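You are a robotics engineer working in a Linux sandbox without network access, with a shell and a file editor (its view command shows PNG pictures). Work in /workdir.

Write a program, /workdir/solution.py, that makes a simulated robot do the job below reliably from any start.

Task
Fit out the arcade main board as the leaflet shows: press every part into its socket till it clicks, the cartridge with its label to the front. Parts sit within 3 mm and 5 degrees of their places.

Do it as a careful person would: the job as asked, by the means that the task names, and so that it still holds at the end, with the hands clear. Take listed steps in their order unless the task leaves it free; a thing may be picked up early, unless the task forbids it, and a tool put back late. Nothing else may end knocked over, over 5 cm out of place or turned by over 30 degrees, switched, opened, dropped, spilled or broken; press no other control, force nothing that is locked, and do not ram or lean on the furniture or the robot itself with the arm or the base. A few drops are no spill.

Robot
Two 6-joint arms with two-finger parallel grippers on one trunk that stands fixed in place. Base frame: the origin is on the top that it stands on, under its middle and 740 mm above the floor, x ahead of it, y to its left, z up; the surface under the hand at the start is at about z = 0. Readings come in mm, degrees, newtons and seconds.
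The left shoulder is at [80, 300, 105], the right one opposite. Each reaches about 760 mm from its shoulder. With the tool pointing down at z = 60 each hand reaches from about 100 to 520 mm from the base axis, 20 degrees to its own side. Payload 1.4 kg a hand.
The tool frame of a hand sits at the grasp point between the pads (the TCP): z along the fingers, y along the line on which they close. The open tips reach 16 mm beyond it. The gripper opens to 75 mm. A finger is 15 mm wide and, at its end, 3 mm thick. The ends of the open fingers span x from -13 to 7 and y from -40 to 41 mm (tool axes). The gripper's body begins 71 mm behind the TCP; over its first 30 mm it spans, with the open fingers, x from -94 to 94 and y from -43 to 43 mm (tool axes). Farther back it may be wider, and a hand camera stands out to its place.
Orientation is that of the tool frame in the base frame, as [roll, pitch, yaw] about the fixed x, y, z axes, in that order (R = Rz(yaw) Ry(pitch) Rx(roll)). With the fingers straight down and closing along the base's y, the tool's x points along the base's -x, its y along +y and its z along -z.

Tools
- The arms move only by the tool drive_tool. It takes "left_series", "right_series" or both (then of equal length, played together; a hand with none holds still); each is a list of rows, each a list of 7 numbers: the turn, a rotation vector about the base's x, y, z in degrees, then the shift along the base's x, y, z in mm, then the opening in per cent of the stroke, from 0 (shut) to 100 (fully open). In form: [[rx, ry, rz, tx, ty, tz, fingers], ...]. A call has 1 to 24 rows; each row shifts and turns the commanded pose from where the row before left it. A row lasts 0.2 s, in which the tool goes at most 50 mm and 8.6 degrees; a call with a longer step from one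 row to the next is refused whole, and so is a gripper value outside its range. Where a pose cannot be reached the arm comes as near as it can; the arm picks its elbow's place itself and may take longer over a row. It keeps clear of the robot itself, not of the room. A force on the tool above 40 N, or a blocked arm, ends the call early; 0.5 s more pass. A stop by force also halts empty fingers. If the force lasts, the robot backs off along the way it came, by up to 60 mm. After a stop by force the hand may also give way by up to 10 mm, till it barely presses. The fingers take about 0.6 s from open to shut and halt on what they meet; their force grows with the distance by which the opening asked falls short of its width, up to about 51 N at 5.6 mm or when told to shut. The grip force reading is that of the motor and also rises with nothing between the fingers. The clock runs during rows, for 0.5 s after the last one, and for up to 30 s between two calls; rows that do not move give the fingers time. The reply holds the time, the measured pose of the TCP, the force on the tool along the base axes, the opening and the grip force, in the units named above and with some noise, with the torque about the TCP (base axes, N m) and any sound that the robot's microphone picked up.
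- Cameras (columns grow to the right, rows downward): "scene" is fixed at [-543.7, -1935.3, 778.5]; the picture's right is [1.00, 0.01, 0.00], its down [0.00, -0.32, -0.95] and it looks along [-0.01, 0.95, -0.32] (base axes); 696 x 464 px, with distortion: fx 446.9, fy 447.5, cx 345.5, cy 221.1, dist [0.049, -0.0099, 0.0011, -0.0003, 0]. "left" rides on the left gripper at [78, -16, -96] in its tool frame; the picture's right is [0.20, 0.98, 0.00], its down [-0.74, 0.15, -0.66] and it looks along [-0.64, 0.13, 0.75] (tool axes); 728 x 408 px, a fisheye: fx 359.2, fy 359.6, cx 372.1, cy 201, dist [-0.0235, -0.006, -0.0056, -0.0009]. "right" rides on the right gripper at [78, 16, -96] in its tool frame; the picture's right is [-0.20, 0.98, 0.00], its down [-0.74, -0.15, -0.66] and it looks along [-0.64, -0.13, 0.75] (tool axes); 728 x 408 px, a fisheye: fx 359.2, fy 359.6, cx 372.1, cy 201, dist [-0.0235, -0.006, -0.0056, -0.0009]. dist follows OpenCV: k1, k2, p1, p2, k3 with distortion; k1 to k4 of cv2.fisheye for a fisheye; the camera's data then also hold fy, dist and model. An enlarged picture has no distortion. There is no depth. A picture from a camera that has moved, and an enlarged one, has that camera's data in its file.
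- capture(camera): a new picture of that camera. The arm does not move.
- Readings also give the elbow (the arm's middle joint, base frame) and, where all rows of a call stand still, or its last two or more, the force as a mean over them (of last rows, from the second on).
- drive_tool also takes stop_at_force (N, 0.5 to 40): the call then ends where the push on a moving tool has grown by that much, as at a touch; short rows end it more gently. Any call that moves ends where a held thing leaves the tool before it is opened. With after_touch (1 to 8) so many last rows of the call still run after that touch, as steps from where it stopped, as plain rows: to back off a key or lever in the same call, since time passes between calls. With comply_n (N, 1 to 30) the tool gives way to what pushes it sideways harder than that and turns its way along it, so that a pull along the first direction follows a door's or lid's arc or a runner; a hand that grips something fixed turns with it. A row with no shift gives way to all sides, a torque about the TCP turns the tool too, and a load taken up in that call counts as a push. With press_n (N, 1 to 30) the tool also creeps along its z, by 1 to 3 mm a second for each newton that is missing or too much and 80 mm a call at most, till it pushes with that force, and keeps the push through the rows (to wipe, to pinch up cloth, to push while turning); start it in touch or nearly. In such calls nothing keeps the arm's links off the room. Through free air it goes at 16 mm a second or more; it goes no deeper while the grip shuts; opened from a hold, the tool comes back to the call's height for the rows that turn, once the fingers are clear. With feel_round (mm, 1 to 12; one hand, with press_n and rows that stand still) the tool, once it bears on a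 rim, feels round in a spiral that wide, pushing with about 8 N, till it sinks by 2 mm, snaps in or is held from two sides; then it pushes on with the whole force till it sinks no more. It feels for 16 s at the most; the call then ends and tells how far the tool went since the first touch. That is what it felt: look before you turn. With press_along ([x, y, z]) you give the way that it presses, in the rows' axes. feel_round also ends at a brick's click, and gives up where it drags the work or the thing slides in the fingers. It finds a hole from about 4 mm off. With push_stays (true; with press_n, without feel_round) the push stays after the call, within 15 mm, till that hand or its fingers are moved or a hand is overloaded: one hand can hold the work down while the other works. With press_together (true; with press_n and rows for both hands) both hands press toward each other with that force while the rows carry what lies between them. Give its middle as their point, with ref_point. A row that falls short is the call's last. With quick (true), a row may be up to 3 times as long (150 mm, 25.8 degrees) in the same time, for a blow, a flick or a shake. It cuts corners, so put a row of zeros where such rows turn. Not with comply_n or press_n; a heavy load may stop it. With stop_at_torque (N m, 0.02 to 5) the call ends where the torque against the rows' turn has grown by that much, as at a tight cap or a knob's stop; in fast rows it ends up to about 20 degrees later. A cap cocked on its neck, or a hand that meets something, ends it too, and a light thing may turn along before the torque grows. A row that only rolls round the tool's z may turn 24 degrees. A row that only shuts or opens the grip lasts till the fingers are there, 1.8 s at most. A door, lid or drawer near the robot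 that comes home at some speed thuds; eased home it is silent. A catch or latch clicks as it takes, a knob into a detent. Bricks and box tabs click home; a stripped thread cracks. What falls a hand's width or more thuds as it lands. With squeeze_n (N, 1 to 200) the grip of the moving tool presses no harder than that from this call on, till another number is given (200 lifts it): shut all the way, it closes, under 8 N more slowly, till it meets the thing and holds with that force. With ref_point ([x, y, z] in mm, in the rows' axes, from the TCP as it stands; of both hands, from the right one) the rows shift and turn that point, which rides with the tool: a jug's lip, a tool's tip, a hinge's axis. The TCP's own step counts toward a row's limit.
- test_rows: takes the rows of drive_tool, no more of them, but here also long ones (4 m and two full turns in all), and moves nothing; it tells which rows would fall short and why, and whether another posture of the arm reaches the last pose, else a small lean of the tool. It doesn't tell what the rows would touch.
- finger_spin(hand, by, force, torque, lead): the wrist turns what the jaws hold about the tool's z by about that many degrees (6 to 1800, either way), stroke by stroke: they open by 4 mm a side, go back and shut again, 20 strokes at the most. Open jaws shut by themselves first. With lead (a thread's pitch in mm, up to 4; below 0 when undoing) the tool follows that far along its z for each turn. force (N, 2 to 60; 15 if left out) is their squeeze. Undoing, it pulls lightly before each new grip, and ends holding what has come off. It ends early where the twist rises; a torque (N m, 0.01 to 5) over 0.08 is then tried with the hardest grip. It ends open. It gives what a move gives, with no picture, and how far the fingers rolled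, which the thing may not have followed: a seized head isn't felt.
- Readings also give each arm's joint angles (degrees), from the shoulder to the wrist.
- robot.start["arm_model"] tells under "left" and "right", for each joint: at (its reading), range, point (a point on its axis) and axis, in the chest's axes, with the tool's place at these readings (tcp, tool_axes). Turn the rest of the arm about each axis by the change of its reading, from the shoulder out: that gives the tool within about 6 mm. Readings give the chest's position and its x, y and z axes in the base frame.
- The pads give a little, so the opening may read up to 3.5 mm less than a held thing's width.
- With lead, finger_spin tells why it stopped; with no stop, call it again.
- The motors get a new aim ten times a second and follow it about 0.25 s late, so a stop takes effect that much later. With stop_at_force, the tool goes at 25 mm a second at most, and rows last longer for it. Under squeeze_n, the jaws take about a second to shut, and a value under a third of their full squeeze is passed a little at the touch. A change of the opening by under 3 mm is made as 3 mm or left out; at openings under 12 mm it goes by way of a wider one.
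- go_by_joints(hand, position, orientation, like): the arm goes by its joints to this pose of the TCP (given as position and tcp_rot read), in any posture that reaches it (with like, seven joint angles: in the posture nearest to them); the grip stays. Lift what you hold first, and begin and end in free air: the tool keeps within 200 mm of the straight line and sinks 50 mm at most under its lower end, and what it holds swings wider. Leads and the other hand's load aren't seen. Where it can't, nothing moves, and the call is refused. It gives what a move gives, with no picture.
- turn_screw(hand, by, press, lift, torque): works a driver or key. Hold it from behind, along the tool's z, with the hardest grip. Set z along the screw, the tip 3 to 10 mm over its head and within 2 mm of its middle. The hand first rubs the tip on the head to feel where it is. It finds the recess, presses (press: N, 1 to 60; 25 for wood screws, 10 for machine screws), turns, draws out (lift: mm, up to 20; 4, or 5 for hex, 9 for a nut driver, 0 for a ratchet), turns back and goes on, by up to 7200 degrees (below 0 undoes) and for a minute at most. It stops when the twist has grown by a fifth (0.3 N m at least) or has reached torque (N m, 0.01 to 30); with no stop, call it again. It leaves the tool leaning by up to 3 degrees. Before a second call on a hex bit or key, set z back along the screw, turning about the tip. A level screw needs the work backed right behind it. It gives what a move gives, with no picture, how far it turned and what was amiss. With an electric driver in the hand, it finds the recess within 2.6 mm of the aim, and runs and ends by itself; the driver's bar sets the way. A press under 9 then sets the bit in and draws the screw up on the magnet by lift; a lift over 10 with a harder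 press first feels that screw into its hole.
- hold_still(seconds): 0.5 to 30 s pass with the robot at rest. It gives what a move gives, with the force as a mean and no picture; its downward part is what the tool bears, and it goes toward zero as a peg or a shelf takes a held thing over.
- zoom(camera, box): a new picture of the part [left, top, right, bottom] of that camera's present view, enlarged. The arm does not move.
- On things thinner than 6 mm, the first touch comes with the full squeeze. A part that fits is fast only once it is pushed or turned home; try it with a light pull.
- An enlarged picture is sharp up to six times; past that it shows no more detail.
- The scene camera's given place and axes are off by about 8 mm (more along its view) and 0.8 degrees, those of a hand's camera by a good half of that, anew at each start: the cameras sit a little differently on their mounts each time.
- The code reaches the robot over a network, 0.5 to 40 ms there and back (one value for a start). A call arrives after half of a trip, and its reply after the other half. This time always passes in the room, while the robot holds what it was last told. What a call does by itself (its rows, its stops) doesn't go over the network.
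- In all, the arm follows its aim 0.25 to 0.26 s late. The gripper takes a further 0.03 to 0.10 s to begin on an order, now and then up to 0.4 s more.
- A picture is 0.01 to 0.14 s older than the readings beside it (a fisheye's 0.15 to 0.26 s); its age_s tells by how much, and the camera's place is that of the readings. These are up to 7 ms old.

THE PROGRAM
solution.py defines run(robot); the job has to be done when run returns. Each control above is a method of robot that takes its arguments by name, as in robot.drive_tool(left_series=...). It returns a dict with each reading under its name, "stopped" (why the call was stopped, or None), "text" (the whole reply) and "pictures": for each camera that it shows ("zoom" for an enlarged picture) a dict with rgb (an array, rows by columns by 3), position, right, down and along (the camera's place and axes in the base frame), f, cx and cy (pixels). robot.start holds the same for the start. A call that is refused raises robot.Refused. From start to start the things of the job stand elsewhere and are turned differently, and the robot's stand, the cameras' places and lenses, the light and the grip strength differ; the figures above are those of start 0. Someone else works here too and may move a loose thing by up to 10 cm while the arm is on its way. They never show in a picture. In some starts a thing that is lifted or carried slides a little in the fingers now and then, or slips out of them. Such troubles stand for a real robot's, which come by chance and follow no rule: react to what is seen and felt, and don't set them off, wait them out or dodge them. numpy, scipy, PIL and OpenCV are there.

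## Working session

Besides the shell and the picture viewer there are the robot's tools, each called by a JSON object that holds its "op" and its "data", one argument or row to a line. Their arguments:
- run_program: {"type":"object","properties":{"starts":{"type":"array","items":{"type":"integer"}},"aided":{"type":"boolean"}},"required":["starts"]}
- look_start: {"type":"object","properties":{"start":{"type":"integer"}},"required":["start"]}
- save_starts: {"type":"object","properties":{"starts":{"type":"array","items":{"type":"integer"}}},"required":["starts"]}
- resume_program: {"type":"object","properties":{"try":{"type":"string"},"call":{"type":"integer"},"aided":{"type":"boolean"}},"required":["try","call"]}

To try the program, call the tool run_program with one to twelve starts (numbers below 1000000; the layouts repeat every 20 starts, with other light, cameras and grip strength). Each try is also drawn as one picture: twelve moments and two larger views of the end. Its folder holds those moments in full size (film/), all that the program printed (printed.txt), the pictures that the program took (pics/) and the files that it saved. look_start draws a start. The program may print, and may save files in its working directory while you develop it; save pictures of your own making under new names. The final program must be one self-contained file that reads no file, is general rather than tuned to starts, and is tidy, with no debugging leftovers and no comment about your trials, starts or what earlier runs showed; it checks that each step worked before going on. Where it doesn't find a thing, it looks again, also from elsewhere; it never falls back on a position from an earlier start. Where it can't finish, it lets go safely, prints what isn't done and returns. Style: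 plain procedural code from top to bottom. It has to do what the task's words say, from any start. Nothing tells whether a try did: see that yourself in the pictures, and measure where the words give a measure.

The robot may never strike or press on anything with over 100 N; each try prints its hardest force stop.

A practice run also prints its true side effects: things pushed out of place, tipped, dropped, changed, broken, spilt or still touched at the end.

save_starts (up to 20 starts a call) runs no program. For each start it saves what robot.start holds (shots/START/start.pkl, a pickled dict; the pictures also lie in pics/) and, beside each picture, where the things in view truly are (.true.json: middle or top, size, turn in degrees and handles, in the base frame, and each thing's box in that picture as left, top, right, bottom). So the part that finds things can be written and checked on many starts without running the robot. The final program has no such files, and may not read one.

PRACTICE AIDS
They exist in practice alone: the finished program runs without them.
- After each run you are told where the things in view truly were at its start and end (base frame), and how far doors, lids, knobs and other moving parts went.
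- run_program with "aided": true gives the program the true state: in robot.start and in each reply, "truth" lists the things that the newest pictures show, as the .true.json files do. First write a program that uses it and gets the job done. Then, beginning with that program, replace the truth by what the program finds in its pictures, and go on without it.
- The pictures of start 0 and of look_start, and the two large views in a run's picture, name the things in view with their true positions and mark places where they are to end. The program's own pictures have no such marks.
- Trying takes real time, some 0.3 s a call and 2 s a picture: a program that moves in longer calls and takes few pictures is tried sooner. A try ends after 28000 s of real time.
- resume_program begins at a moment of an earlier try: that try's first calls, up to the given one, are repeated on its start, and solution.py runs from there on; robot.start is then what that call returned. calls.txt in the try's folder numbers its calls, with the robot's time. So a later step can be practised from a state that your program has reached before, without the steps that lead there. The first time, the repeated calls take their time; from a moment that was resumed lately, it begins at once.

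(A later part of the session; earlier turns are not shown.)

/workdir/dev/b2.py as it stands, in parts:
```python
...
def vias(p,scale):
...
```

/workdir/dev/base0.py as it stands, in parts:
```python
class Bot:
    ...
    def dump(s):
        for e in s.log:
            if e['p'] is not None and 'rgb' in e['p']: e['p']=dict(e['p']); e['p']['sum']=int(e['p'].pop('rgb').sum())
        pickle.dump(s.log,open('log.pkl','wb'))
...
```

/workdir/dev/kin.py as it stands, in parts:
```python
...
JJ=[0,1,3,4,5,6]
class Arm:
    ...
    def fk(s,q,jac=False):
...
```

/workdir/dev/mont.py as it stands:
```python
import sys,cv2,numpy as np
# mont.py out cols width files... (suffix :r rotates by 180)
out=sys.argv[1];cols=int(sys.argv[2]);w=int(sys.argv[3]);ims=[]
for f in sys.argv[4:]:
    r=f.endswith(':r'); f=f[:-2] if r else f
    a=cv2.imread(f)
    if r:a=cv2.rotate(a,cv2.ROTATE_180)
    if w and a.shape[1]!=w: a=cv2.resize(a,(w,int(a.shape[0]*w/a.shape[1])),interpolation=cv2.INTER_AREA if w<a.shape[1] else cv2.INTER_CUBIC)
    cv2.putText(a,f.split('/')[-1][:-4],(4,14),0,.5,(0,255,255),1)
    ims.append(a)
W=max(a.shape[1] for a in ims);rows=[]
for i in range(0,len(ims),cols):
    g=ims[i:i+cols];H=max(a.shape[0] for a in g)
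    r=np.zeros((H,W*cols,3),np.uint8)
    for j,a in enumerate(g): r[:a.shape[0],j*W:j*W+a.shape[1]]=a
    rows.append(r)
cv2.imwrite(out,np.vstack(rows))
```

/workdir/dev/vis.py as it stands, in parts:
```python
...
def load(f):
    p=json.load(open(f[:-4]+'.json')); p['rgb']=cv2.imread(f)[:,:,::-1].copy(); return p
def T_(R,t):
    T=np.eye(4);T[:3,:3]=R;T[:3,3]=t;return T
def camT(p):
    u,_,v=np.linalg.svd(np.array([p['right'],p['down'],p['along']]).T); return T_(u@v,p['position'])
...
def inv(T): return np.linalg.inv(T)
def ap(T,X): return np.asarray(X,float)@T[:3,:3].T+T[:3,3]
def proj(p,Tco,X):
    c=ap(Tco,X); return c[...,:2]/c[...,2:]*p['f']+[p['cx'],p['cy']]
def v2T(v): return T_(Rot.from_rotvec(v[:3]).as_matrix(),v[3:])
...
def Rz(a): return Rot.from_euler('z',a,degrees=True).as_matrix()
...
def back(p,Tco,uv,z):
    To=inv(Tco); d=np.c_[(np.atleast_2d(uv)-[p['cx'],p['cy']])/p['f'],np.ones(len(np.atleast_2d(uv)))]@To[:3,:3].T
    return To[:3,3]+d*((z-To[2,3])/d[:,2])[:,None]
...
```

```bash
cd /workdir/dev; cat > dl.py <<'EOF'
from vis import *
from b2 import vias
from scipy.spatial import cKDTree
def getlog(run):
    L=pickle.load(open(f'../runs/{run}/log.pkl','rb'))
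    fs=sorted(glob.glob(f'../runs/{run}/pics/*_zoom.png')); k=0
    for e in L:
        if e['p'] is not None:
            e['f']=fs[k];k+=1
    return L
def tool(e,h=None):
    h=h or e['h'];r=e['r'];return T_(Rot.from_euler('xyz',r[h+'_tcp_rot'],degrees=True).as_matrix(),r[h+'_position'])
def boardpose(p,T,M,uv=None):
    if uv is None:
        c=back(p,T,[[364,364]],0); uv=vias(p,p['f']/ap(T,c)[0,2])
    if len(uv)<6: return None
    X=back(p,T,uv,0)[:,:2]; best=(0,); tr=cKDTree(M)
    for a in np.arange(-9,9.1,1):
      for s in (.92,.96,1,1.04,1.08):
        c=X.mean(0);Y=(X-c)@Rz(a)[:2,:2].T*s+c
        D=(M[None]-Y[:,None]).reshape(-1,2);D=D[abs(D).max(1)<45]
        n=cKDTree(D).query_ball_point(D,1.8,return_length=True);i=n.argmax()
        if n[i]>best[0]:best=(n[i],Y+D[i])
    d,j=tr.query(best[1]);ok=d<2
    for it,t in enumerate((3,2,1.2,.7,.5,.5)):
        if ok.sum()<5: return None
        P=np.c_[M[j[ok]],np.zeros(ok.sum())]
        r=least_squares(lambda x:np.r_[(proj(p,T@v2T(x),P)-uv[ok]).ravel(),x[:3]*(20 if it<2 else 0)],np.zeros(6),loss='soft_l1',f_scale=.3 if it>2 else 1,x_scale=[.01]*3+[1]*3);T=T@v2T(r.x)
        d,j=tr.query(back(p,T,uv,0)[:,:2]);ok=d<t
    return T,uv,ok,j,np.median(abs(r.fun))
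if __name__=='__main__':
    L=getlog('006_start12'); M,_=pickle.load(open('b3.pkl','rb')); TB=T_(Rz(-94),[240,17,15])
    for e in L:
        if e['p'] is None or e['tag'] not in('cal','step'): continue
        p=load(e['f']); e['bp']=boardpose(p,inv(camT(p))@TB,M)
        if e['tag']=='cal':
            if e['bp'] is None: print(e['f'],None); continue
            T=camT(p)@e['bp'][0]
            print(e['h'][0],e['f'][-12:-9],len(e['bp'][1]),e['bp'][2].sum(),round(e['bp'][4],2),T[:3,3].round(1),Rot.from_matrix(T[:3,:3]@Rz(94)).as_rotvec(degrees=True).round(1))
    pickle.dump(L,open('l6.pkl','wb'))
EOF
python3 dl.py
```

```text
r 006 21 18 0.03 [236.   38.4  11.2] [ 3.1 -1.3 -2.7]
r 008 28 28 0.03 [232.1  30.4  13.9] [ 2.3 -0.9 -2.8]
r 011 26 22 0.02 [240.6  33.8  11.1] [ 3.1 -1.8 -3.1]
r 013 26 26 0.04 [243.7  27.4  14. ] [ 2.1 -1.7 -3.2]
r 016 25 25 0.04 [234.1  31.1  13.8] [ 3.1 -1.3 -2.9]
r 018 30 30 0.03 [237.7  29.6  13.8] [ 2.4 -1.1 -3.2]
r 021 34 34 0.03 [243.3  28.7  13.4] [ 2.4 -1.7 -3.2]
r 023 22 22 0.03 [238.5  30.6  15.2] [ 2.4 -1.2 -2.9]
r 026 28 24 0.03 [246.1  29.4  10.9] [ 2.  -2.1 -3.2]
r 028 29 26 0.03 [245.2  31.5  19.9] [ 3.  -1.4 -2.9]
r 030 28 26 0.03 [241.8  33.   18.8] [ 3.3 -1.  -2.9]
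r 032 30 25 0.02 [248.   30.8  13.8] [ 2.5 -2.1 -3.1]
r 035 30 30 0.04 [232.1  28.1  13. ] [ 2.3 -1.1 -2.9]
r 037 22 22 0.04 [236.7  31.7  14. ] [ 1.9 -1.  -3.1]
r 039 21 21 0.03 [235.3  29.5  17.6] [ 2.7 -0.6 -3. ]
r 041 26 26 0.04 [232.2  31.9  14.3] [ 3.2 -0.6 -3. ]
r 044 38 35 0.03 [244.2  32.4  14. ] [ 3.  -1.8 -3.2]
r 046 21 21 0.03 [237.6  30.8  16.1] [ 2.2 -0.8 -3.1]
r 049 28 28 0.03 [229.   28.8  13.1] [ 3.  -0.6 -3. ]
r 051 23 23 0.03 [232.7  31.1  13.9] [ 2.8 -0.6 -3.2]
r 053 22 22 0.03 [241.4  33.9  14.9] [ 2.7 -1.4 -3.2]
r 056 24 24 0.04 [238.6  29.8  13.2] [ 2.9 -1.6 -2.9]
l 182 37 37 0.04 [233.7  -5.3  21.7] [-4.1 -1.6  0.1]
l 184 23 22 0.05 [231.2   0.3  21.2] [-3.7 -1.3  0.1]
l 187 11 9 0.05 [238.7  -0.7  22.3] [-3.5 -2.6  0.3]
l 189 29 28 0.03 [229.1  -5.4  18.5] [-4.6 -0.9 -0. ]
l 191 29 28 0.03 [232.2  -1.5  21.3] [-4.1 -0.8  0.3]
l 193 15 14 0.03 [232.3  -0.7  29. ] [-3.8 -0.9  0. ]
l 196 25 25 0.02 [233.4  -3.9  18.6] [-4.4 -1.4  0.4]
l 198 19 19 0.04 [234.9  -3.2  24.4] [-4.  -1.6  0.4]
l 200 18 17 0.07 [234.6   1.5  25.4] [-3.8 -1.2  0.2]
l 203 19 17 0.04 [240.   -2.5  21.1] [-3.5 -2.4  0.4]
l 205 20 20 0.04 [237.9  -3.6  28.7] [-3.7 -2.4  0.1]
l 207 30 29 0.03 [233.8  -7.7  23.3] [-4.4 -1.7 -0.1]
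l 209 30 30 0.03 [235.   -5.3  23.5] [-4.2 -1.6  0.4]
l 211 15 14 0.04 [237.3   1.8  26.6] [-3.5 -1.5  0.2]
l 214 28 28 0.02 [233.2  -7.7  23.3] [-4.6 -1.6  0. ]
l 216 12 11 0.02 [233.4  -5.9  29.4] [-4.4 -1.4  0.2]
l 218 24 24 0.02 [233.5  -2.7  22.8] [-4.4 -1.5  0.2]
l 220 24 23 0.03 [234.1  -6.9  26.6] [-4.4 -1.8 -0. ]
l 222 26 26 0.04 [227.3  -5.1  22.3] [-4.6 -0.1 -0. ]
l 225 26 26 0.03 [235.6  -7.   24.7] [-4.4 -1.7  0.3]
l 227 21 19 0.02 [ 2.312e+02 -1.000e-01  2.140e+01] [-4.  -0.8 -0.1]
```

```bash
cd /workdir/dev; cat > t.py <<'EOF'
from dl import *
np.set_printoptions(suppress=True,linewidth=200)
L=pickle.load(open('l6.pkl','rb'))
c0=None
for e in L:
    if e['h']!='right' or e['tag'] not in('step','pre','dith'):continue
    h=e['h'];T=tool(e)
    s=''
    if e.get('bp'):
        Tt=T_(Rz(-94),[240,17,15])@inv(e['bp'][0])@inv(camT(e['p']))@T
        if c0 is None:c0=Tt[:3,3]-T[:3,3]
        s=(Tt[:3,3]-T[:3,3]-c0).round(2)
    print(e['tag'],e['cmd'][h][0].round(1),(T[:3,3]-e['cmd'][h][0]).round(1),np.array(e['r'][h+'_joint angles'])[[0,1,3,4,5,6]],s)
EOF
python3 t.py | sed -n '1,40p;66,90p'
```

```text
step [250. -53.  70.] [ 0.1 -0.2  0.4] [ 56.9  17.6  96.7  65.8  90.2 -33.1] [0. 0. 0.]
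step [250.5 -53.   70. ] [-0.4 -1.3  0.7] [ 56.8  17.4  96.9  65.8  90.2 -33.2] [-0.17  0.2   0.33]
step [251. -53.  70.] [-0.9 -1.3  0.7] [ 56.8  17.4  96.9  65.8  90.2 -33.2] [-0.16  0.18  0.33]
step [251.5 -53.   70. ] [-0.5 -2.   0.7] [ 56.6  17.4  96.9  65.8  90.2 -33.4] [-0.09  0.18  0.16]
step [252. -53.  70.] [-0.6 -2.3  0.7] [ 56.6  17.4  96.9  65.8  90.2 -33.4] [-0.17  0.2   0.2 ]
step [252.5 -53.   70. ] [-1.1 -2.2  0.7] [ 56.6  17.4  96.9  65.8  90.2 -33.4] [-0.15  0.19  0.21]
step [253. -53.  70.] [-1.1 -2.6  0.6] [ 56.5  17.4  96.9  65.8  90.2 -33.5] [-0.16  0.47  0.5 ]
step [253.5 -53.   70. ] [-0.6 -3.3  0.7] [ 56.3  17.4  96.9  65.8  90.2 -33.7] [-0.01  0.09  0.33]
step [254. -53.  70.] [-0.7 -2.7  1.3] [ 56.3  17.4  96.8  65.8  90.2 -33.7] [0.07 0.05 0.33]
step [254.5 -53.   70. ] [-0.8 -2.9  1.2] [ 56.2  17.4  96.8  65.8  90.2 -33.8] [0.01 0.38 0.46]
step [255. -53.  70.] [-1.  -2.9  1.1] [ 56.1  17.4  96.8  65.8  90.2 -33.9] [-0.04  0.39  0.49]
step [254.5 -53.   70. ] [-1.  -2.6  1.2] [ 56.2  17.4  96.7  65.8  90.2 -33.9] [0.33 0.16 0.49]
step [254. -53.  70.] [-0.3 -2.7  1.2] [ 56.2  17.4  96.7  65.8  90.2 -33.9] [0.23 0.14 0.48]
step [253.5 -53.   70. ] [-0.1 -2.5  1.6] [ 56.3  17.4  96.7  65.8  90.2 -33.9] [0.62 0.08 0.4 ]
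step [253. -53.  70.] [ 0.4 -2.1  1.5] [ 56.3  17.4  96.7  65.8  90.2 -33.9] [ 0.69 -0.2   0.37]
step [252.5 -53.   70. ] [ 0.8 -2.2  1.5] [ 56.3  17.4  96.7  65.8  90.2 -33.9] [ 0.79 -0.22  0.37]
step [252. -53.  70.] [ 0.7 -2.   1.1] [ 56.4  17.4  96.8  65.7  90.2 -33.8] [ 0.88 -0.69  0.46]
step [251.5 -53.   70. ] [ 0.8 -1.9  1.2] [ 56.4  17.4  96.7  65.8  90.2 -33.7] [ 1.07 -0.6   0.31]
step [251. -53.  70.] [ 1.3 -1.9  1.2] [ 56.5  17.4  96.7  65.8  90.2 -33.7] [ 1.06 -0.6   0.31]
step [250.5 -53.   70. ] [ 1.8 -1.6  1.4] [ 56.5  17.4  96.7  65.8  90.2 -33.7] [ 1.11 -0.74  0.11]
step [250. -53.  70.] [ 2.3 -1.6  1.4] [ 56.5  17.4  96.7  65.8  90.2 -33.7] [ 1.1  -0.73  0.12]
step [249.5 -53.   70. ] [ 1.5 -1.3  0.7] [ 56.7  17.3  96.9  65.7  90.2 -33.5] [ 1.23 -0.98  0.27]
step [249. -53.  70.] [ 1.9 -1.4  0.7] [ 56.7  17.3  96.9  65.7  90.2 -33.5] [ 1.2  -0.99  0.28]
step [249.  -52.5  70. ] [ 1.6 -1.7  0.7] [ 56.8  17.3  96.9  65.7  90.2 -33.4] 
step [249. -52.  70.] [ 1.6 -2.2  0.7] [ 56.8  17.3  96.9  65.7  90.2 -33.4] 
step [249.  -51.5  70. ] [ 0.9 -2.1  0.7] [ 56.9  17.4  96.9  65.7  90.2 -33.2] 
step [249. -51.  70.] [ 0.9 -2.6  0.7] [ 56.9  17.3  96.9  65.7  90.2 -33.2] 
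step [249.  -50.5  70. ] [ 0.9 -3.   0.7] [ 56.9  17.4  96.9  65.7  90.2 -33.2] 
step [249. -50.  70.] [ 0.8 -2.4  1.4] [ 57.   17.4  96.7  65.7  90.2 -33.1] 
step [249.  -49.5  70. ] [ 0.8 -2.8  1.3] [ 57.1  17.4  96.7  65.7  90.2 -33.1] 
step [249. -49.  70.] [ 0.8 -3.3  1.4] [ 57.1  17.4  96.7  65.7  90.2 -33.1] 
step [249.  -48.5  70. ] [ 0.8 -3.7  1.4] [ 57.1  17.4  96.7  65.7  90.2 -33.1] 
step [249. -48.  70.] [ 2.  -2.7  1.5] [ 57.1  17.6  96.3  65.7  90.2 -33.1] 
step [249.  -48.5  70. ] [ 1.6 -2.   1.6] [ 57.1  17.6  96.3  65.7  90.2 -33. ] 
step [249. -49.  70.] [ 1.6 -1.5  1.7] [ 57.1  17.6  96.3  65.7  90.2 -33. ] 
step [249.  -49.5  70. ] [ 1.5 -1.   1.6] [ 57.1  17.6  96.3  65.7  90.2 -33. ] 
step [249. -50.  70.] [ 1.1 -1.3  1.5] [ 57.1  17.6  96.5  65.7  90.2 -33. ] 
step [249.  -50.5  70. ] [ 1.1 -0.9  1.5] [ 57.1  17.6  96.5  65.7  90.2 -33. ] 
step [249. -51.  70.] [ 1.  -0.4  1.5] [ 57.1  17.6  96.5  65.7  90.2 -33. ] 
step [249.  -51.5  70. ] [ 0.4 -1.4  0.8] [ 57.   17.5  96.8  65.7  90.2 -33.1] 
step [249.  -54.   69.5] [ 0.1 -1.5  2.7] [ 56.8  16.7  97.4  65.7  90.2 -33.2] 
step [249. -54.  69.] [ 0.1 -1.5  3.2] [ 56.8  16.7  97.4  65.7  90.2 -33.2] 
pre [252.8 -51.8  71.3] [-0.8 -2.4  1.9] [ 56.5  17.1  96.6  65.9  90.2 -33.5] 
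dith [252.8 -51.8  71.3] [ 0.2 -2.7  1.5] [ 56.4  17.3  96.5  66.   90.2 -33.7] 
pre [251.1 -53.2  72.3] [ 1.4 -1.3  0.8] [ 56.5  17.2  96.5  66.1  90.2 -33.7] 
dith [251.1 -53.2  72.3] [ 0.6 -1.8  1.6] [ 56.5  17.   96.5  66.2  90.2 -33.6] 
pre [250.5 -54.   65.6] [ 1.  -1.7  2.8] [ 56.5  17.   97.8  64.9  90.2 -33.6] 
dith [250.5 -54.   65.6] [ 0.7 -2.4  1.3] [ 56.5  17.   98.2  64.5  90.1 -33.6] 
pre [248.9 -56.3  66.1] [ 1.4 -0.8  0.5] [ 56.5  16.9  98.4  64.6  90.1 -33.6] 
dith [248.9 -56.3  66.1] [ 0.4 -1.8  1. ] [ 56.6  16.6  98.8  64.6  90.1 -33.6] 
pre [249.  -51.7  67.4] [ 0.7 -2.9  2. ] [ 56.8  16.8  97.8  64.9  90.1 -33.3] 
dith [249.  -51.7  67.4] [-0.1 -2.3  1.1] [ 57.   17.3  97.5  65.2  90.1 -33. ] 
pre [251.2 -53.8  66.2] [-0.3 -1.3  2.3] [ 56.7  17.3  97.6  65.1  90.1 -33.4] 
dith [251.2 -53.8  66.2] [ 0.9 -2.3  1. ] [ 56.4  17.3  97.9  64.8  90.1 -33.7] 
pre [252.7 -54.8  67.4] [-0.6 -1.9  0.1] [ 56.3  17.2  97.8  65.   90.1 -33.8] 
dith [252.7 -54.8  67.4] [ 0.2 -2.2  0.5] [ 56.2  17.2  97.8  65.   90.1 -33.9] 
pre [251.8 -57.   70.9] [ 0.6 -1.7 -1.3] [ 56.1  17.   97.7  65.5  90.1 -33.9] 
dith [251.8 -57.   70.9] [ 0.2 -1.3  1.2] [ 56.1  16.6  97.5  65.7  90.1 -33.9] 
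```

```bash
cd /workdir/dev; cat > k1.py <<'EOF'
from dl import *
from kin import Arm,JJ,rot
np.set_printoptions(suppress=True,linewidth=200,precision=2)
L=pickle.load(open('l6.pkl','rb')); st=pickle.load(open('../shots/12/start.pkl','rb'))
for h in ('right','left'):
    E=[e for e in L if e['h']==h and e['tag']=='cal' and e.get('bp')]
    a=Arm(st,h)
    Q=[np.array(e['r'][h+'_joint angles'])[JJ] for e in E]
    TC=[inv(tool(e))@camT(e['p']) for e in E]
    print('cam in tool',np.mean([T[:3,3] for T in TC],0),np.std([T[:3,3] for T in TC],0))
    print('fk vs reading',np.abs([a.fk(q)[0]-tool(e)[:3,3] for q,e in zip(Q,E)]).max(0))
    D=[]
    for q,e,qp in zip(Q,E,[Q[0]]+Q[:-1]):
        p,R,J,P=a.fk(q,True); A=J[3:].T
        # gravity torque proxies: point masses
        m=[(P[2]*.5+P[1]*.5,1.,1),(P[2]*.5+P[3]*.5,1.,2),(P[3],.5,2),(P[5],.5,4),(P[5]+R[:,2]*50,.7,5)]
        tau=np.array([sum(np.cross(c-P[j],[0,0,-9.81e-3*w])@A[j] for c,w,k in m if k>=j) for j in range(6)])
        D.append((p,R,A,P,tau,np.sign(q-qp),q))
    for mode in ('off','off+sag','off+sag+lash','off+sag+lash+gain','off+sag+lash+base'):
        def res(x,full=False):
            TB=T_(Rz(-94),[240,17,15])@v2T(np.r_[0,0,np.radians(x[0]),x[1:4]]); C=v2T(np.r_[np.radians(x[4:7]),x[7:10]]);o=[]
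            for e,(p,R,A,P,tau,sg,q) in zip(E,D):
                dq=x[10:16]+('sag' in mode)*x[16:22]*tau+('lash' in mode)*x[22:28]*sg+('gain' in mode)*x[28:34]*(q-Q[0])/50
                p2,R2=a.fk(q+dq); Tt=T_(R2,p2)@inv(T_(R,p))@tool(e)
                if 'base' in mode: Tt=v2T(np.r_[np.radians(x[28:31]),x[31:34]])@Tt
                Tc=Tt@C@inv(tool(e))@camT(e['p'])
                Tm=TB@inv(e['bp'][0])@inv(camT(e['p']))@tool(e)
                d=inv(Tm)@Tt@C
                o.append(np.r_[Tm[:3,:3]@d[:3,3],Tm[:3,:3]@Rot.from_matrix(d[:3,:3]).as_rotvec(degrees=True)])
            if full:return np.array(o)
            return np.r_[(np.array(o)/[.5,.5,.5,.1,.1,.1]).ravel(),x/np.r_[.3,.3,.3,1,[.5]*3,[4]*3,[3]*6,[.5]*6,[.5]*6,[1]*6]]
        r=least_squares(res,np.zeros(34));x=r.x
        print(h,mode,res(x,True).std(0),'\n  B',x[:4],'cam',x[4:10],'off',x[10:16],'\n  sag',x[16:22],'lash',x[22:28],'g',x[28:])
EOF
python3 k1.py; cd ..; P=runs/006_start12/pics; ls $P/*zoom.png | tail -18 | tr '\n' ' '; F=($(ls $P/*zoom.png | tail -18)); python3 dev/mont.py v/a.png 3 500 ${F[0]}:r ${F[3]}:r ${F[6]}:r ${F[9]}:r ${F[12]}:r ${F[15]}:r
```

```text
cam in tool [ 78.28  15.95 -97.26] [0.34 0.28 0.11]
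fk vs reading [0.44 0.56 0.43]
right off [0.9  0.81 0.8  0.13 0.12 0.16] 
  B [-1.13  1.52 -0.93  0.62] cam [ 0.18  0.08 -0.09  2.98 -0.89 -7.66] off [-1.21  1.44 -0.65  2.05  0.2  -3.05] 
  sag [0. 0. 0. 0. 0. 0.] lash [0. 0. 0. 0. 0. 0.] g [0. 0. 0. 0. 0. 0.]
right off+sag [0.89 0.76 0.58 0.1  0.08 0.16] 
  B [-1.09  1.2  -0.77 -0.91] cam [ 0.18  0.05 -0.07  3.07 -0.8  -5.38] off [-1.22  1.88 -3.54  2.25  0.2  -3.12] 
  sag [ 0.   -0.04  0.47  0.46  0.52 -0.  ] lash [0. 0. 0. 0. 0. 0.] g [0. 0. 0. 0. 0. 0.]
right off+sag+lash [0.37 0.43 0.57 0.09 0.08 0.11] 
  B [-0.86  0.81 -0.54 -0.35] cam [ 0.17  0.05 -0.06  2.61 -0.72 -7.22] off [-1.23  2.06 -3.28  1.99  0.21 -3.37] 
  sag [ 0.   -0.05  0.45  0.42  0.18 -0.  ] lash [-0.18 -0.01 -0.02  0.01 -0.07 -0.02] g [0. 0. 0. 0. 0. 0.]
right off+sag+lash+gain [0.27 0.37 0.56 0.09 0.08 0.12] 
  B [-0.89  0.66 -0.47 -0.18] cam [ 0.17  0.04 -0.07  2.45 -0.68 -7.07] off [-1.23  1.8  -3.42  2.12  0.19 -3.32] 
  sag [ 0.   -0.02  0.44  0.49  0.04  0.  ] lash [-0.15 -0.01 -0.02  0.01 -0.06 -0.05] g [-0.4  -0.06  0.15  0.17 -0.24  0.06]
right off+sag+lash+base [0.23 0.29 0.21 0.04 0.05 0.09] 
  B [-0.2  -0.   -0.04  0.7 ] cam [ 0.23 -0.01 -0.08  2.4  -0.88 -5.23] off [-2.18  0.64 -0.86  2.36 -0.22 -3.16] 
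  sag [-0.    0.02  0.16  0.8   0.58  0.  ] lash [-0.14 -0.02 -0.01 -0.02 -0.07 -0.03] g [ 0.07 -0.52  1.8   0.41 -0.06 -0.7 ]
cam in tool [ 78.11 -16.44 -95.83] [0.32 0.4  0.18]
fk vs reading [0.67 0.59 0.56]
left off [0.9  1.13 1.04 0.17 0.13 0.17] 
  B [ 1.64 -1.44 -1.42  1.65] cam [-0.37  0.13 -0.05 -1.81  1.96 -0.06] off [-1.8   1.45 -0.25  2.83  0.94 -0.48] 
  sag [0. 0. 0. 0. 0. 0.] lash [0. 0. 0. 0. 0. 0.] g [0. 0. 0. 0. 0. 0.]
left off+sag [0.87 1.07 0.85 0.17 0.07 0.17] 
  B [ 1.62 -1.11 -1.17  0.38] cam [-0.42  0.11 -0.08 -1.68  2.08  2.31] off [-1.79  1.87 -3.71  3.05  0.91 -0.51] 
  sag [-0.   -0.04  0.55  0.35  0.44  0.  ] lash [0. 0. 0. 0. 0. 0.] g [0. 0. 0. 0. 0. 0.]
left off+sag+lash [0.53 0.7  0.82 0.15 0.08 0.1 ] 
  B [ 1.65 -0.84 -0.97 -0.02] cam [-0.36  0.11 -0.06 -2.05  2.02  0.39] off [-1.77  2.23 -2.96  2.55  0.95 -0.43] 
  sag [-0.   -0.08  0.49  0.31 -0.11 -0.  ] lash [-0.18  0.03  0.    0.09 -0.08  0.02] g [0. 0. 0. 0. 0. 0.]
left off+sag+lash+gain [0.37 0.49 0.84 0.15 0.09 0.12] 
  B [ 1.67 -0.56 -0.77  0.17] cam [-0.35  0.1  -0.05 -2.14  2.    0.22] off [-1.73  1.66 -2.78  2.7   0.96 -0.37] 
  sag [-0.    0.    0.42  0.6   0.03 -0.  ] lash [-0.16  0.01 -0.03  0.09 -0.07  0.03] g [-0.56 -0.21  0.41  0.64 -0.04  0.02]
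left off+sag+lash+base [0.3  0.32 0.18 0.04 0.06 0.04] 
  B [ 0.61  0.1  -0.07  0.68] cam [-0.43 -0.01 -0.02 -2.26  2.42  1.18] off [-3.24  0.79  1.33  2.43  0.06 -0.22] 
  sag [ 0.    0.02  0.02  0.75  0.87 -0.  ] lash [-0.15 -0.01 -0.01  0.02 -0.04 -0.01] g [-0.15 -1.17 -2.66  0.86  1.04 -0.68]
runs/006_start12/pics/323_zoom.png runs/006_start12/pics/324_zoom.png runs/006_start12/pics/325_zoom.png runs/006_start12/pics/327_zoom.png runs/006_start12/pics/328_zoom.png runs/006_start12/pics/329_zoom.png runs/006_start12/pics/331_zoom.png runs/006_start12/pics/332_zoom.png runs/006_start12/pics/333_zoom.png runs/006_start12/pics/335_zoom.png runs/006_start12/pics/336_zoom.png runs/006_start12/pics/337_zoom.png runs/006_start12/pics/340_zoom.png runs/006_start12/pics/341_zoom.png runs/006_start12/pics/342_zoom.png runs/006_start12/pics/343_zoom.png runs/006_start12/pics/344_zoom.png runs/006_start12/pics/345_zoom.png 
```

View /workdir/v/a.png

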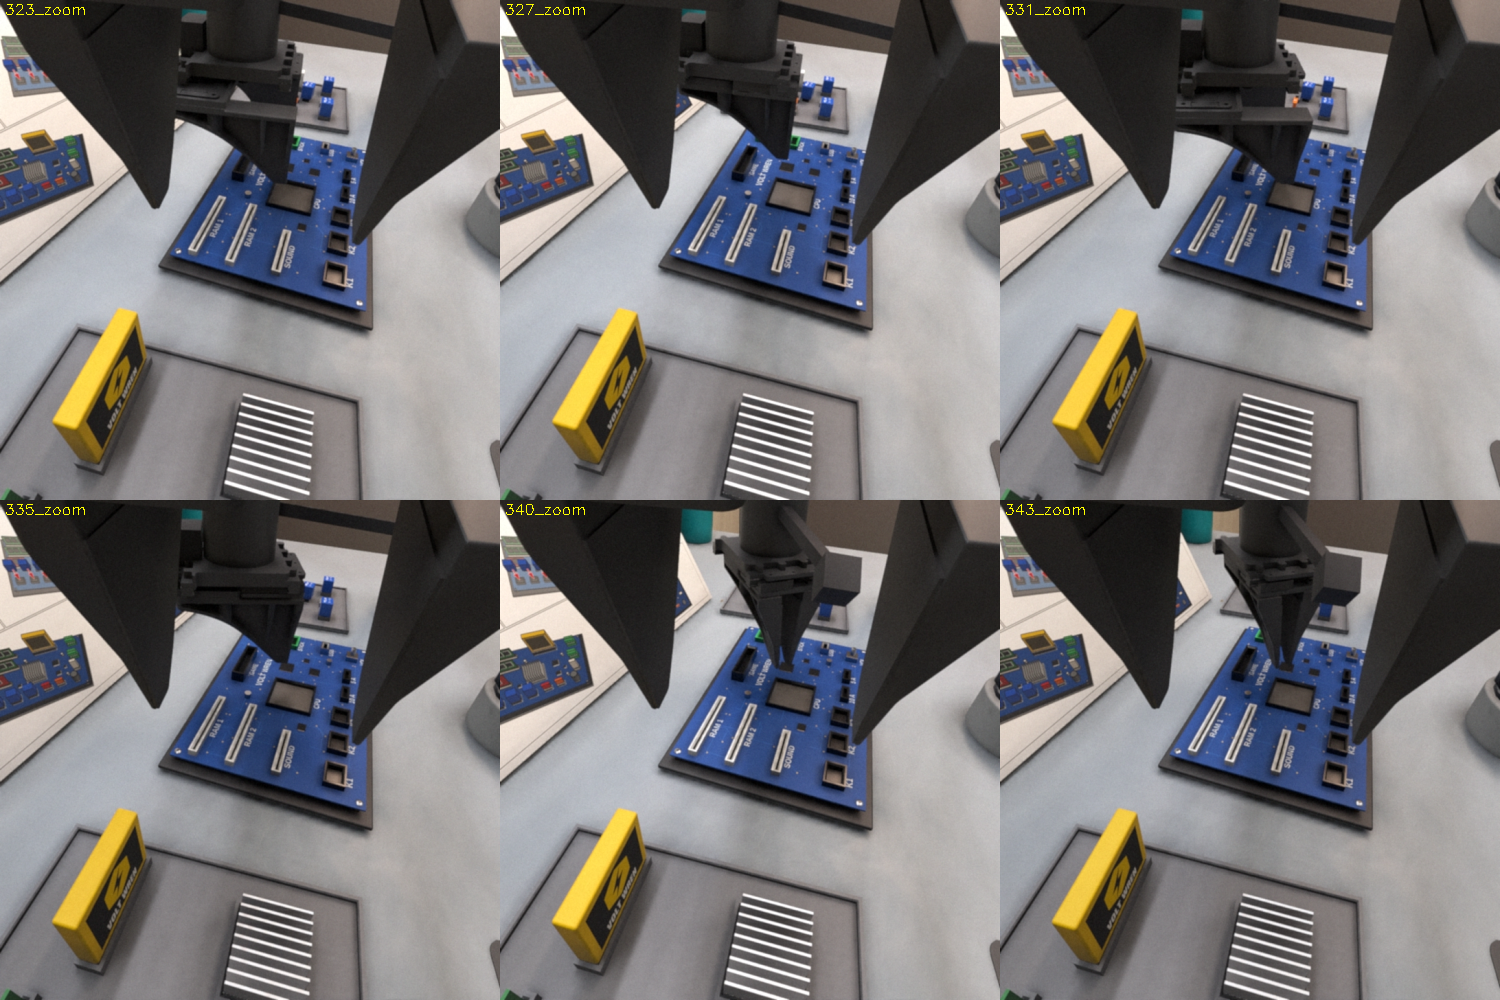

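```bash
cd /workdir; P=runs/006_start12/pics; python3 dev/mont.py v/a.png 2 0 $P/324_zoom.png:r $P/328_zoom.png:r $P/341_zoom.png:r $P/342_zoom.png:r
```

```text
(no output)
```

View /workdir/v/a.png

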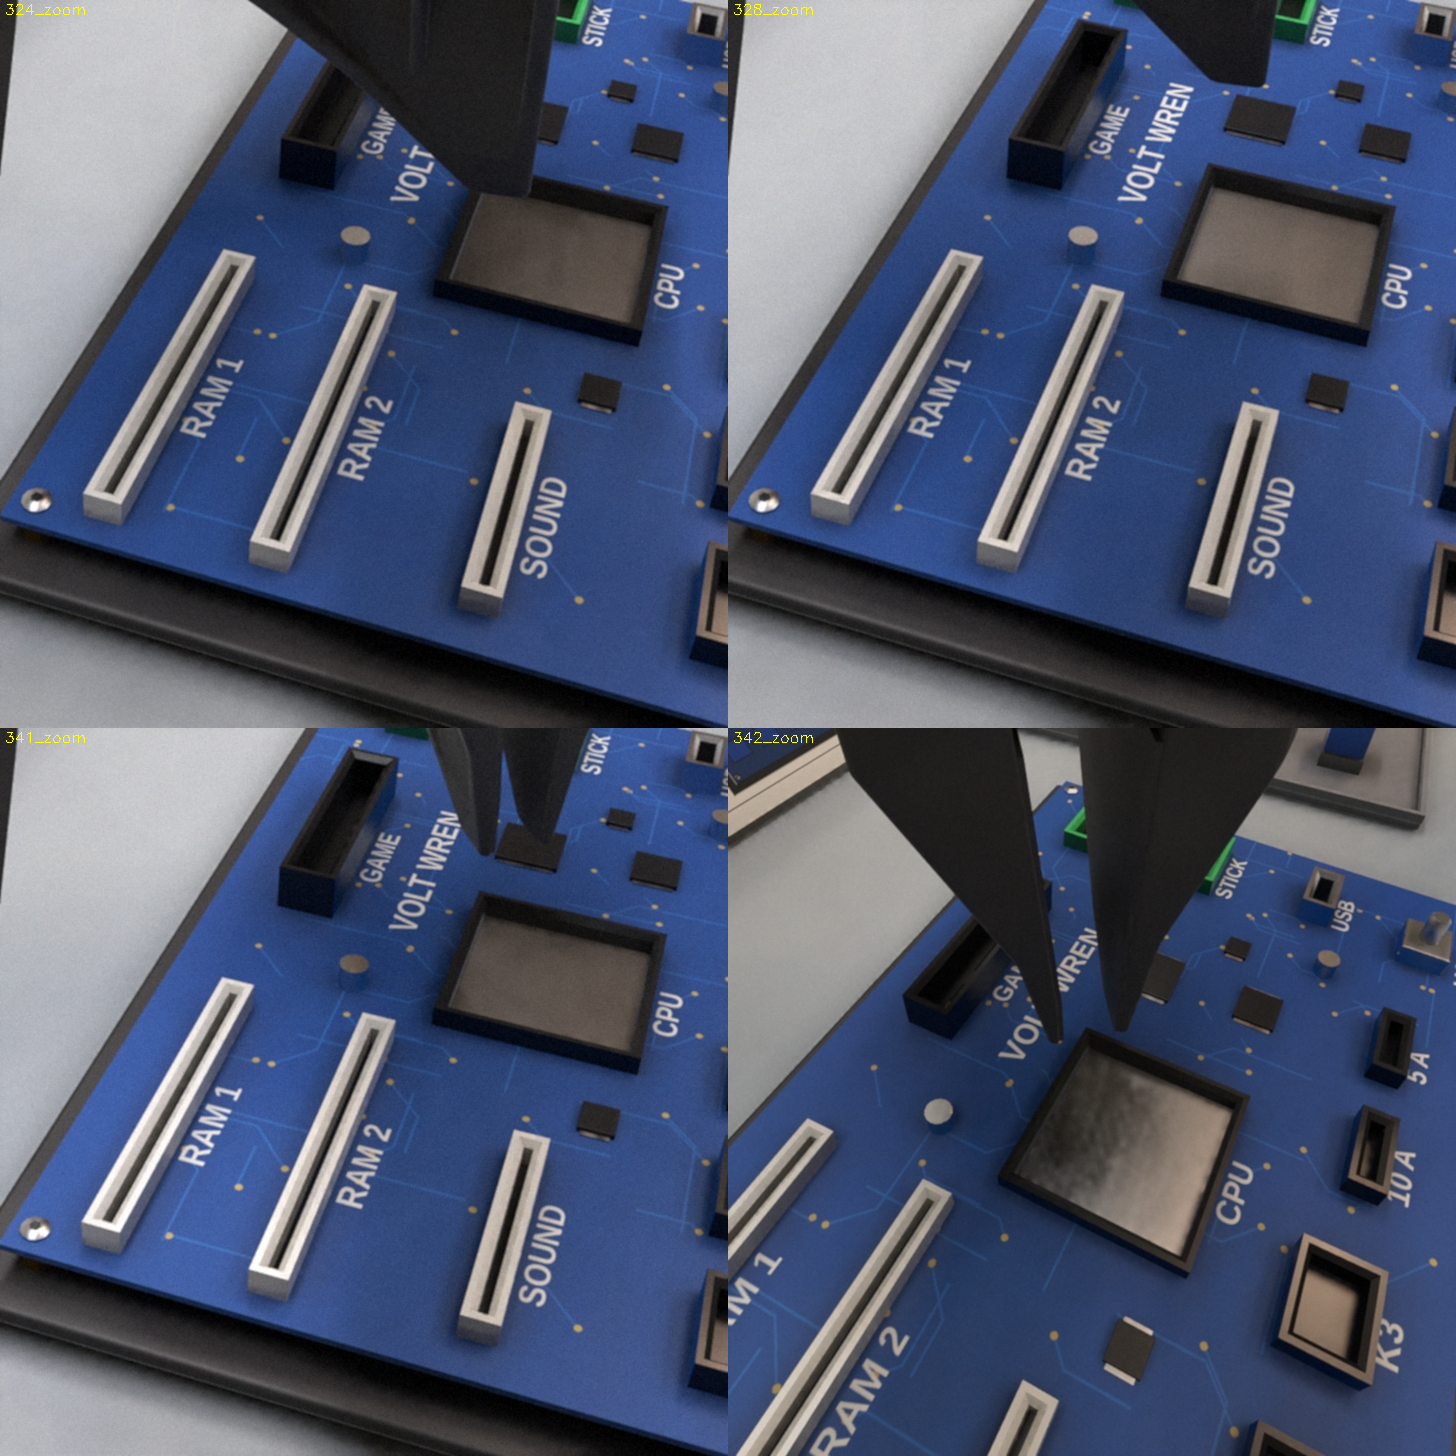

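```bash
cd /workdir/dev; cat > sec.py <<'EOF'
from dl import *
from scipy.ndimage import maximum_filter
def section(V,To,ax,half,span,zr,res=.1):
    """edge-focus map in the plane (axis ax, z) of the frame To; edges run along the other axis"""
    u=np.arange(-half,half+.01,res); z=np.arange(zr[0],zr[1]+.01,res); acc=np.zeros((len(z),len(u)));cnt=acc+1e-9
    U,Z=np.meshgrid(u,z)
    for p,T in V:
        if 'G' not in p:
            g=np.log(cv2.GaussianBlur(p['rgb'].astype(np.float32),(0,0),.8)+12); p['G']=(cv2.Sobel(g,-1,1,0)/8,cv2.Sobel(g,-1,0,1)/8)
        s=0;ok=True
        Tc=T@To
        e=np.zeros(3);e[1-ax]=1
        t=proj(p,Tc,e)-proj(p,Tc,e*0);n=np.array([t[1],-t[0]])/np.linalg.norm(t)
        G=p['G'][0]*np.float32(n[0])+p['G'][1]*np.float32(n[1])
        for w in span:
            P=np.zeros(U.shape+(3,));P[...,ax]=U;P[...,1-ax]=w;P[...,2]=Z
            uv=proj(p,Tc,P).astype(np.float32); ok=ok&(uv.min(2)>3)&(uv.max(2)<724)
            s=s+cv2.remap(G,uv[...,0],uv[...,1],cv2.INTER_LINEAR)
        m=np.linalg.norm(s/len(span),axis=2)
        acc+=ok*np.tanh(m/.06); cnt=cnt+ok
    return u,z,acc/cnt
def peaks(u,z,a,n=8,thr=.3):
    a=cv2.GaussianBlur(a,(0,0),1)
    m=(a==maximum_filter(a,(21,7)))&(a>thr); i,j=np.nonzero(m); o=np.argsort(-a[i,j])[:n]
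    return ' '.join('(%.1f,%.1f|%d)'%t for t in sorted(zip(u[j[o]],z[i[o]],100*a[i[o],j[o]])))
if __name__=='__main__':
    M,V0=pickle.load(open('b3.pkl','rb')); L=pickle.load(open('l6.pkl','rb'))
    V=[(load(f),T) for f,T in V0[2:34]]+[(load(e['f']),e['bp'][0]) for e in L if e['tag']=='cal' and e.get('bp')]
    S=dict(ram1=(-78,62,38,4),ram2=(-78,30,38,4),snd=(-88,-8,25,4),cpu=(-10,-2,23,23),game=(24,60,29,8),keys=(96,56,13,6),stick=(96,14,13,6),usb=(96,-26,9,5),vol=(90,-60,7,7),k1=(-98,-55,11,9),k2=(-62,-55,11,9),k3=(-26,-55,11,9),f10=(12,-56,10,4),f5=(46,-56,10,4))
    ims=[]
    for k,(x,y,a,b) in S.items():
        for ax in (0,1):
            h=(a,b)[ax];o=(b,a)[ax]
            u,z,m=section(V,T_(np.eye(3),[x,y,0]),ax,h+3,np.linspace(-.3*o,.3*o,5),(-2,15))
            print(k,'xy'[ax],peaks(u,z,m))
            if ax==1 and k!='cpu': ims.append(np.pad(m[::-1],((0,3),(0,250-m.shape[1]))))
    im=np.vstack([np.hstack(ims[i:i+4]) for i in (1,5,9)])
    cv2.imwrite('../v/a.png',cv2.resize((np.clip(im,0,1)*255).astype(np.uint8),None,fx=1.3,fy=1.3))
EOF
time python3 sec.py
```

```text
ram1 x (-39.9,4.0|73) (-36.9,6.1|80) (-34.1,4.2|78) (34.1,4.8|84) (35.4,6.0|77) (37.1,0.2|79) (37.1,5.6|85) (38.2,2.0|74)
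ram1 y (-5.0,0.2|83) (-4.2,1.0|79) (-3.5,5.7|81) (-1.4,7.3|79) (-1.3,5.6|81) (-0.4,6.5|80) (0.5,5.0|81) (3.5,6.4|80)
ram2 x (-37.0,6.0|81) (-34.0,4.7|83) (34.2,4.9|90) (35.5,6.0|88) (36.9,0.0|87) (37.0,5.5|91) (38.2,-0.4|86) (38.6,1.2|85)
ram2 y (-5.2,0.4|94) (-4.4,7.0|93) (-4.2,1.0|92) (-3.6,5.6|95) (-3.5,-0.2|92) (-1.1,5.3|94) (1.0,4.6|92) (3.8,5.8|92)
snd x (-24.0,6.0|85) (-21.1,4.6|87) (21.2,5.0|98) (22.5,6.0|98) (23.1,4.4|93) (23.9,-0.1|95) (23.9,5.9|99) (24.8,1.5|90)
snd y (-5.2,-0.5|92) (-3.9,6.4|94) (-1.0,5.1|97) (-0.4,2.5|96) (-0.4,6.6|93) (0.4,1.1|93) (0.5,2.4|93) (0.9,5.0|94)
cpu x (-22.8,4.9|99) (-21.4,5.3|92) (-20.2,3.5|91) (-19.8,1.0|96) (19.9,1.0|95) (20.3,3.6|95) (21.5,5.3|93) (22.9,4.8|98)
cpu y (-25.2,0.5|94) (-23.9,5.1|92) (-22.6,5.1|90) (-21.9,5.4|89) (-20.8,1.9|93) (18.7,0.6|94) (19.9,-1.3|91) (21.9,4.7|94)
game x (-28.8,11.6|90) (-27.8,7.7|71) (-26.1,10.2|90) (26.4,9.3|93) (27.3,8.4|82) (27.6,11.7|88) (28.9,11.7|93) (29.1,1.1|71)
game y (-10.4,0.7|99) (-9.8,-0.5|99) (-7.5,11.9|96) (-6.5,10.7|95) (2.2,10.2|97) (3.1,13.7|96) (3.4,8.3|95) (4.8,11.7|97)
keys x (-12.9,6.8|94) (-12.7,-0.4|87) (-12.2,8.7|83) (-11.5,6.8|91) (-10.1,5.9|94) (-9.3,2.9|88) (10.2,5.4|79) (13.0,6.8|79)
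keys y (-7.7,0.1|92) (-6.9,9.9|87) (-6.7,-1.4|90) (-6.5,6.8|92) (-5.0,6.9|91) (-3.8,6.0|92) (3.5,5.6|90) (6.2,7.3|89)
stick x (-12.9,6.4|92) (-11.5,6.9|90) (-10.2,5.8|94) (10.0,0.5|90) (10.2,5.6|94) (11.1,3.4|84) (11.5,6.7|93) (12.9,6.8|93)
stick y (-7.8,0.8|93) (-6.4,6.8|94) (-5.0,6.7|93) (-3.6,5.0|94) (2.9,1.3|93) (3.5,5.6|96) (5.0,6.7|89) (6.5,6.5|94)
usb x (-11.2,0.4|83) (-8.9,8.8|97) (-8.3,11.1|83) (-7.5,9.0|96) (-6.2,7.1|93) (6.2,7.1|97) (7.5,8.8|95) (8.9,9.1|96)
usb y (-6.9,3.5|90) (-6.6,0.8|96) (-5.3,1.0|91) (-5.3,9.4|95) (-3.7,8.6|92) (-2.4,6.1|90) (2.6,6.7|98) (5.3,8.4|97)
vol x (-7.5,1.5|74) (-6.8,6.6|91) (-6.0,-1.9|76) (-3.2,12.9|73) (-1.5,15.0|76) (3.0,15.0|86) (6.1,-1.7|75) (6.9,6.6|88)
vol y (-6.9,7.9|91) (-2.9,14.5|78) (2.7,8.0|78) (3.0,14.6|84) (3.1,12.4|83) (7.0,6.4|98) (7.6,1.6|82) (8.3,-1.8|78)
k1 x (-10.8,7.1|89) (-9.7,3.5|88) (-9.5,7.5|88) (-8.5,4.8|90) (-8.1,5.6|89) (-7.6,1.0|87) (9.8,-1.5|87) (10.9,0.1|88)
k1 y (-9.7,0.3|85) (-7.8,6.5|84) (-6.6,6.5|85) (-5.2,5.3|89) (7.2,4.9|84) (8.5,6.4|84) (9.7,0.5|85) (9.9,6.7|87)
k2 x (-10.7,7.0|86) (-8.3,0.2|86) (-8.3,4.9|87) (8.5,4.0|87) (9.6,6.8|87) (10.5,-1.0|86) (10.9,6.6|88) (11.2,0.8|88)
k2 y (-9.3,0.8|86) (-7.8,6.6|86) (-5.1,4.8|84) (7.0,1.2|83) (7.2,4.7|86) (8.5,7.5|83) (9.8,6.8|88) (9.9,1.0|85)
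k3 x (-10.9,6.3|90) (-9.4,7.0|86) (-8.1,5.4|89) (-7.9,0.9|87) (8.3,5.4|88) (9.5,6.7|90) (10.9,6.7|92) (11.1,0.9|91)
k3 y (-9.2,2.0|91) (-9.1,-1.0|91) (-7.9,6.5|90) (-6.5,6.7|87) (-5.2,5.3|84) (8.5,6.8|87) (9.8,6.8|90) (10.7,2.7|83)
f10 x (-13.0,0.7|83) (-10.3,6.6|91) (-8.9,7.6|87) (-7.7,5.2|86) (7.8,4.8|84) (9.0,6.8|91) (10.2,-0.6|83) (10.4,6.5|89)
f10 y (-6.0,1.5|85) (-5.8,-1.1|85) (-4.5,6.7|85) (-1.8,5.1|83) (1.8,5.4|86) (3.1,6.8|86) (3.4,4.7|85) (4.5,6.7|92)
f5 x (-10.3,6.6|92) (-9.0,6.8|89) (-7.7,5.0|89) (7.4,1.5|86) (7.6,0.2|85) (7.7,5.2|90) (9.0,6.6|95) (10.4,6.7|95)
f5 y (-5.9,0.9|95) (-5.8,-1.1|94) (-4.5,6.7|94) (-3.1,6.8|96) (-1.8,5.4|94) (1.8,5.3|95) (3.1,7.1|95) (4.5,6.7|95)
real	1m22.118s
user	1m22.198s
sys	0m1.663s
```

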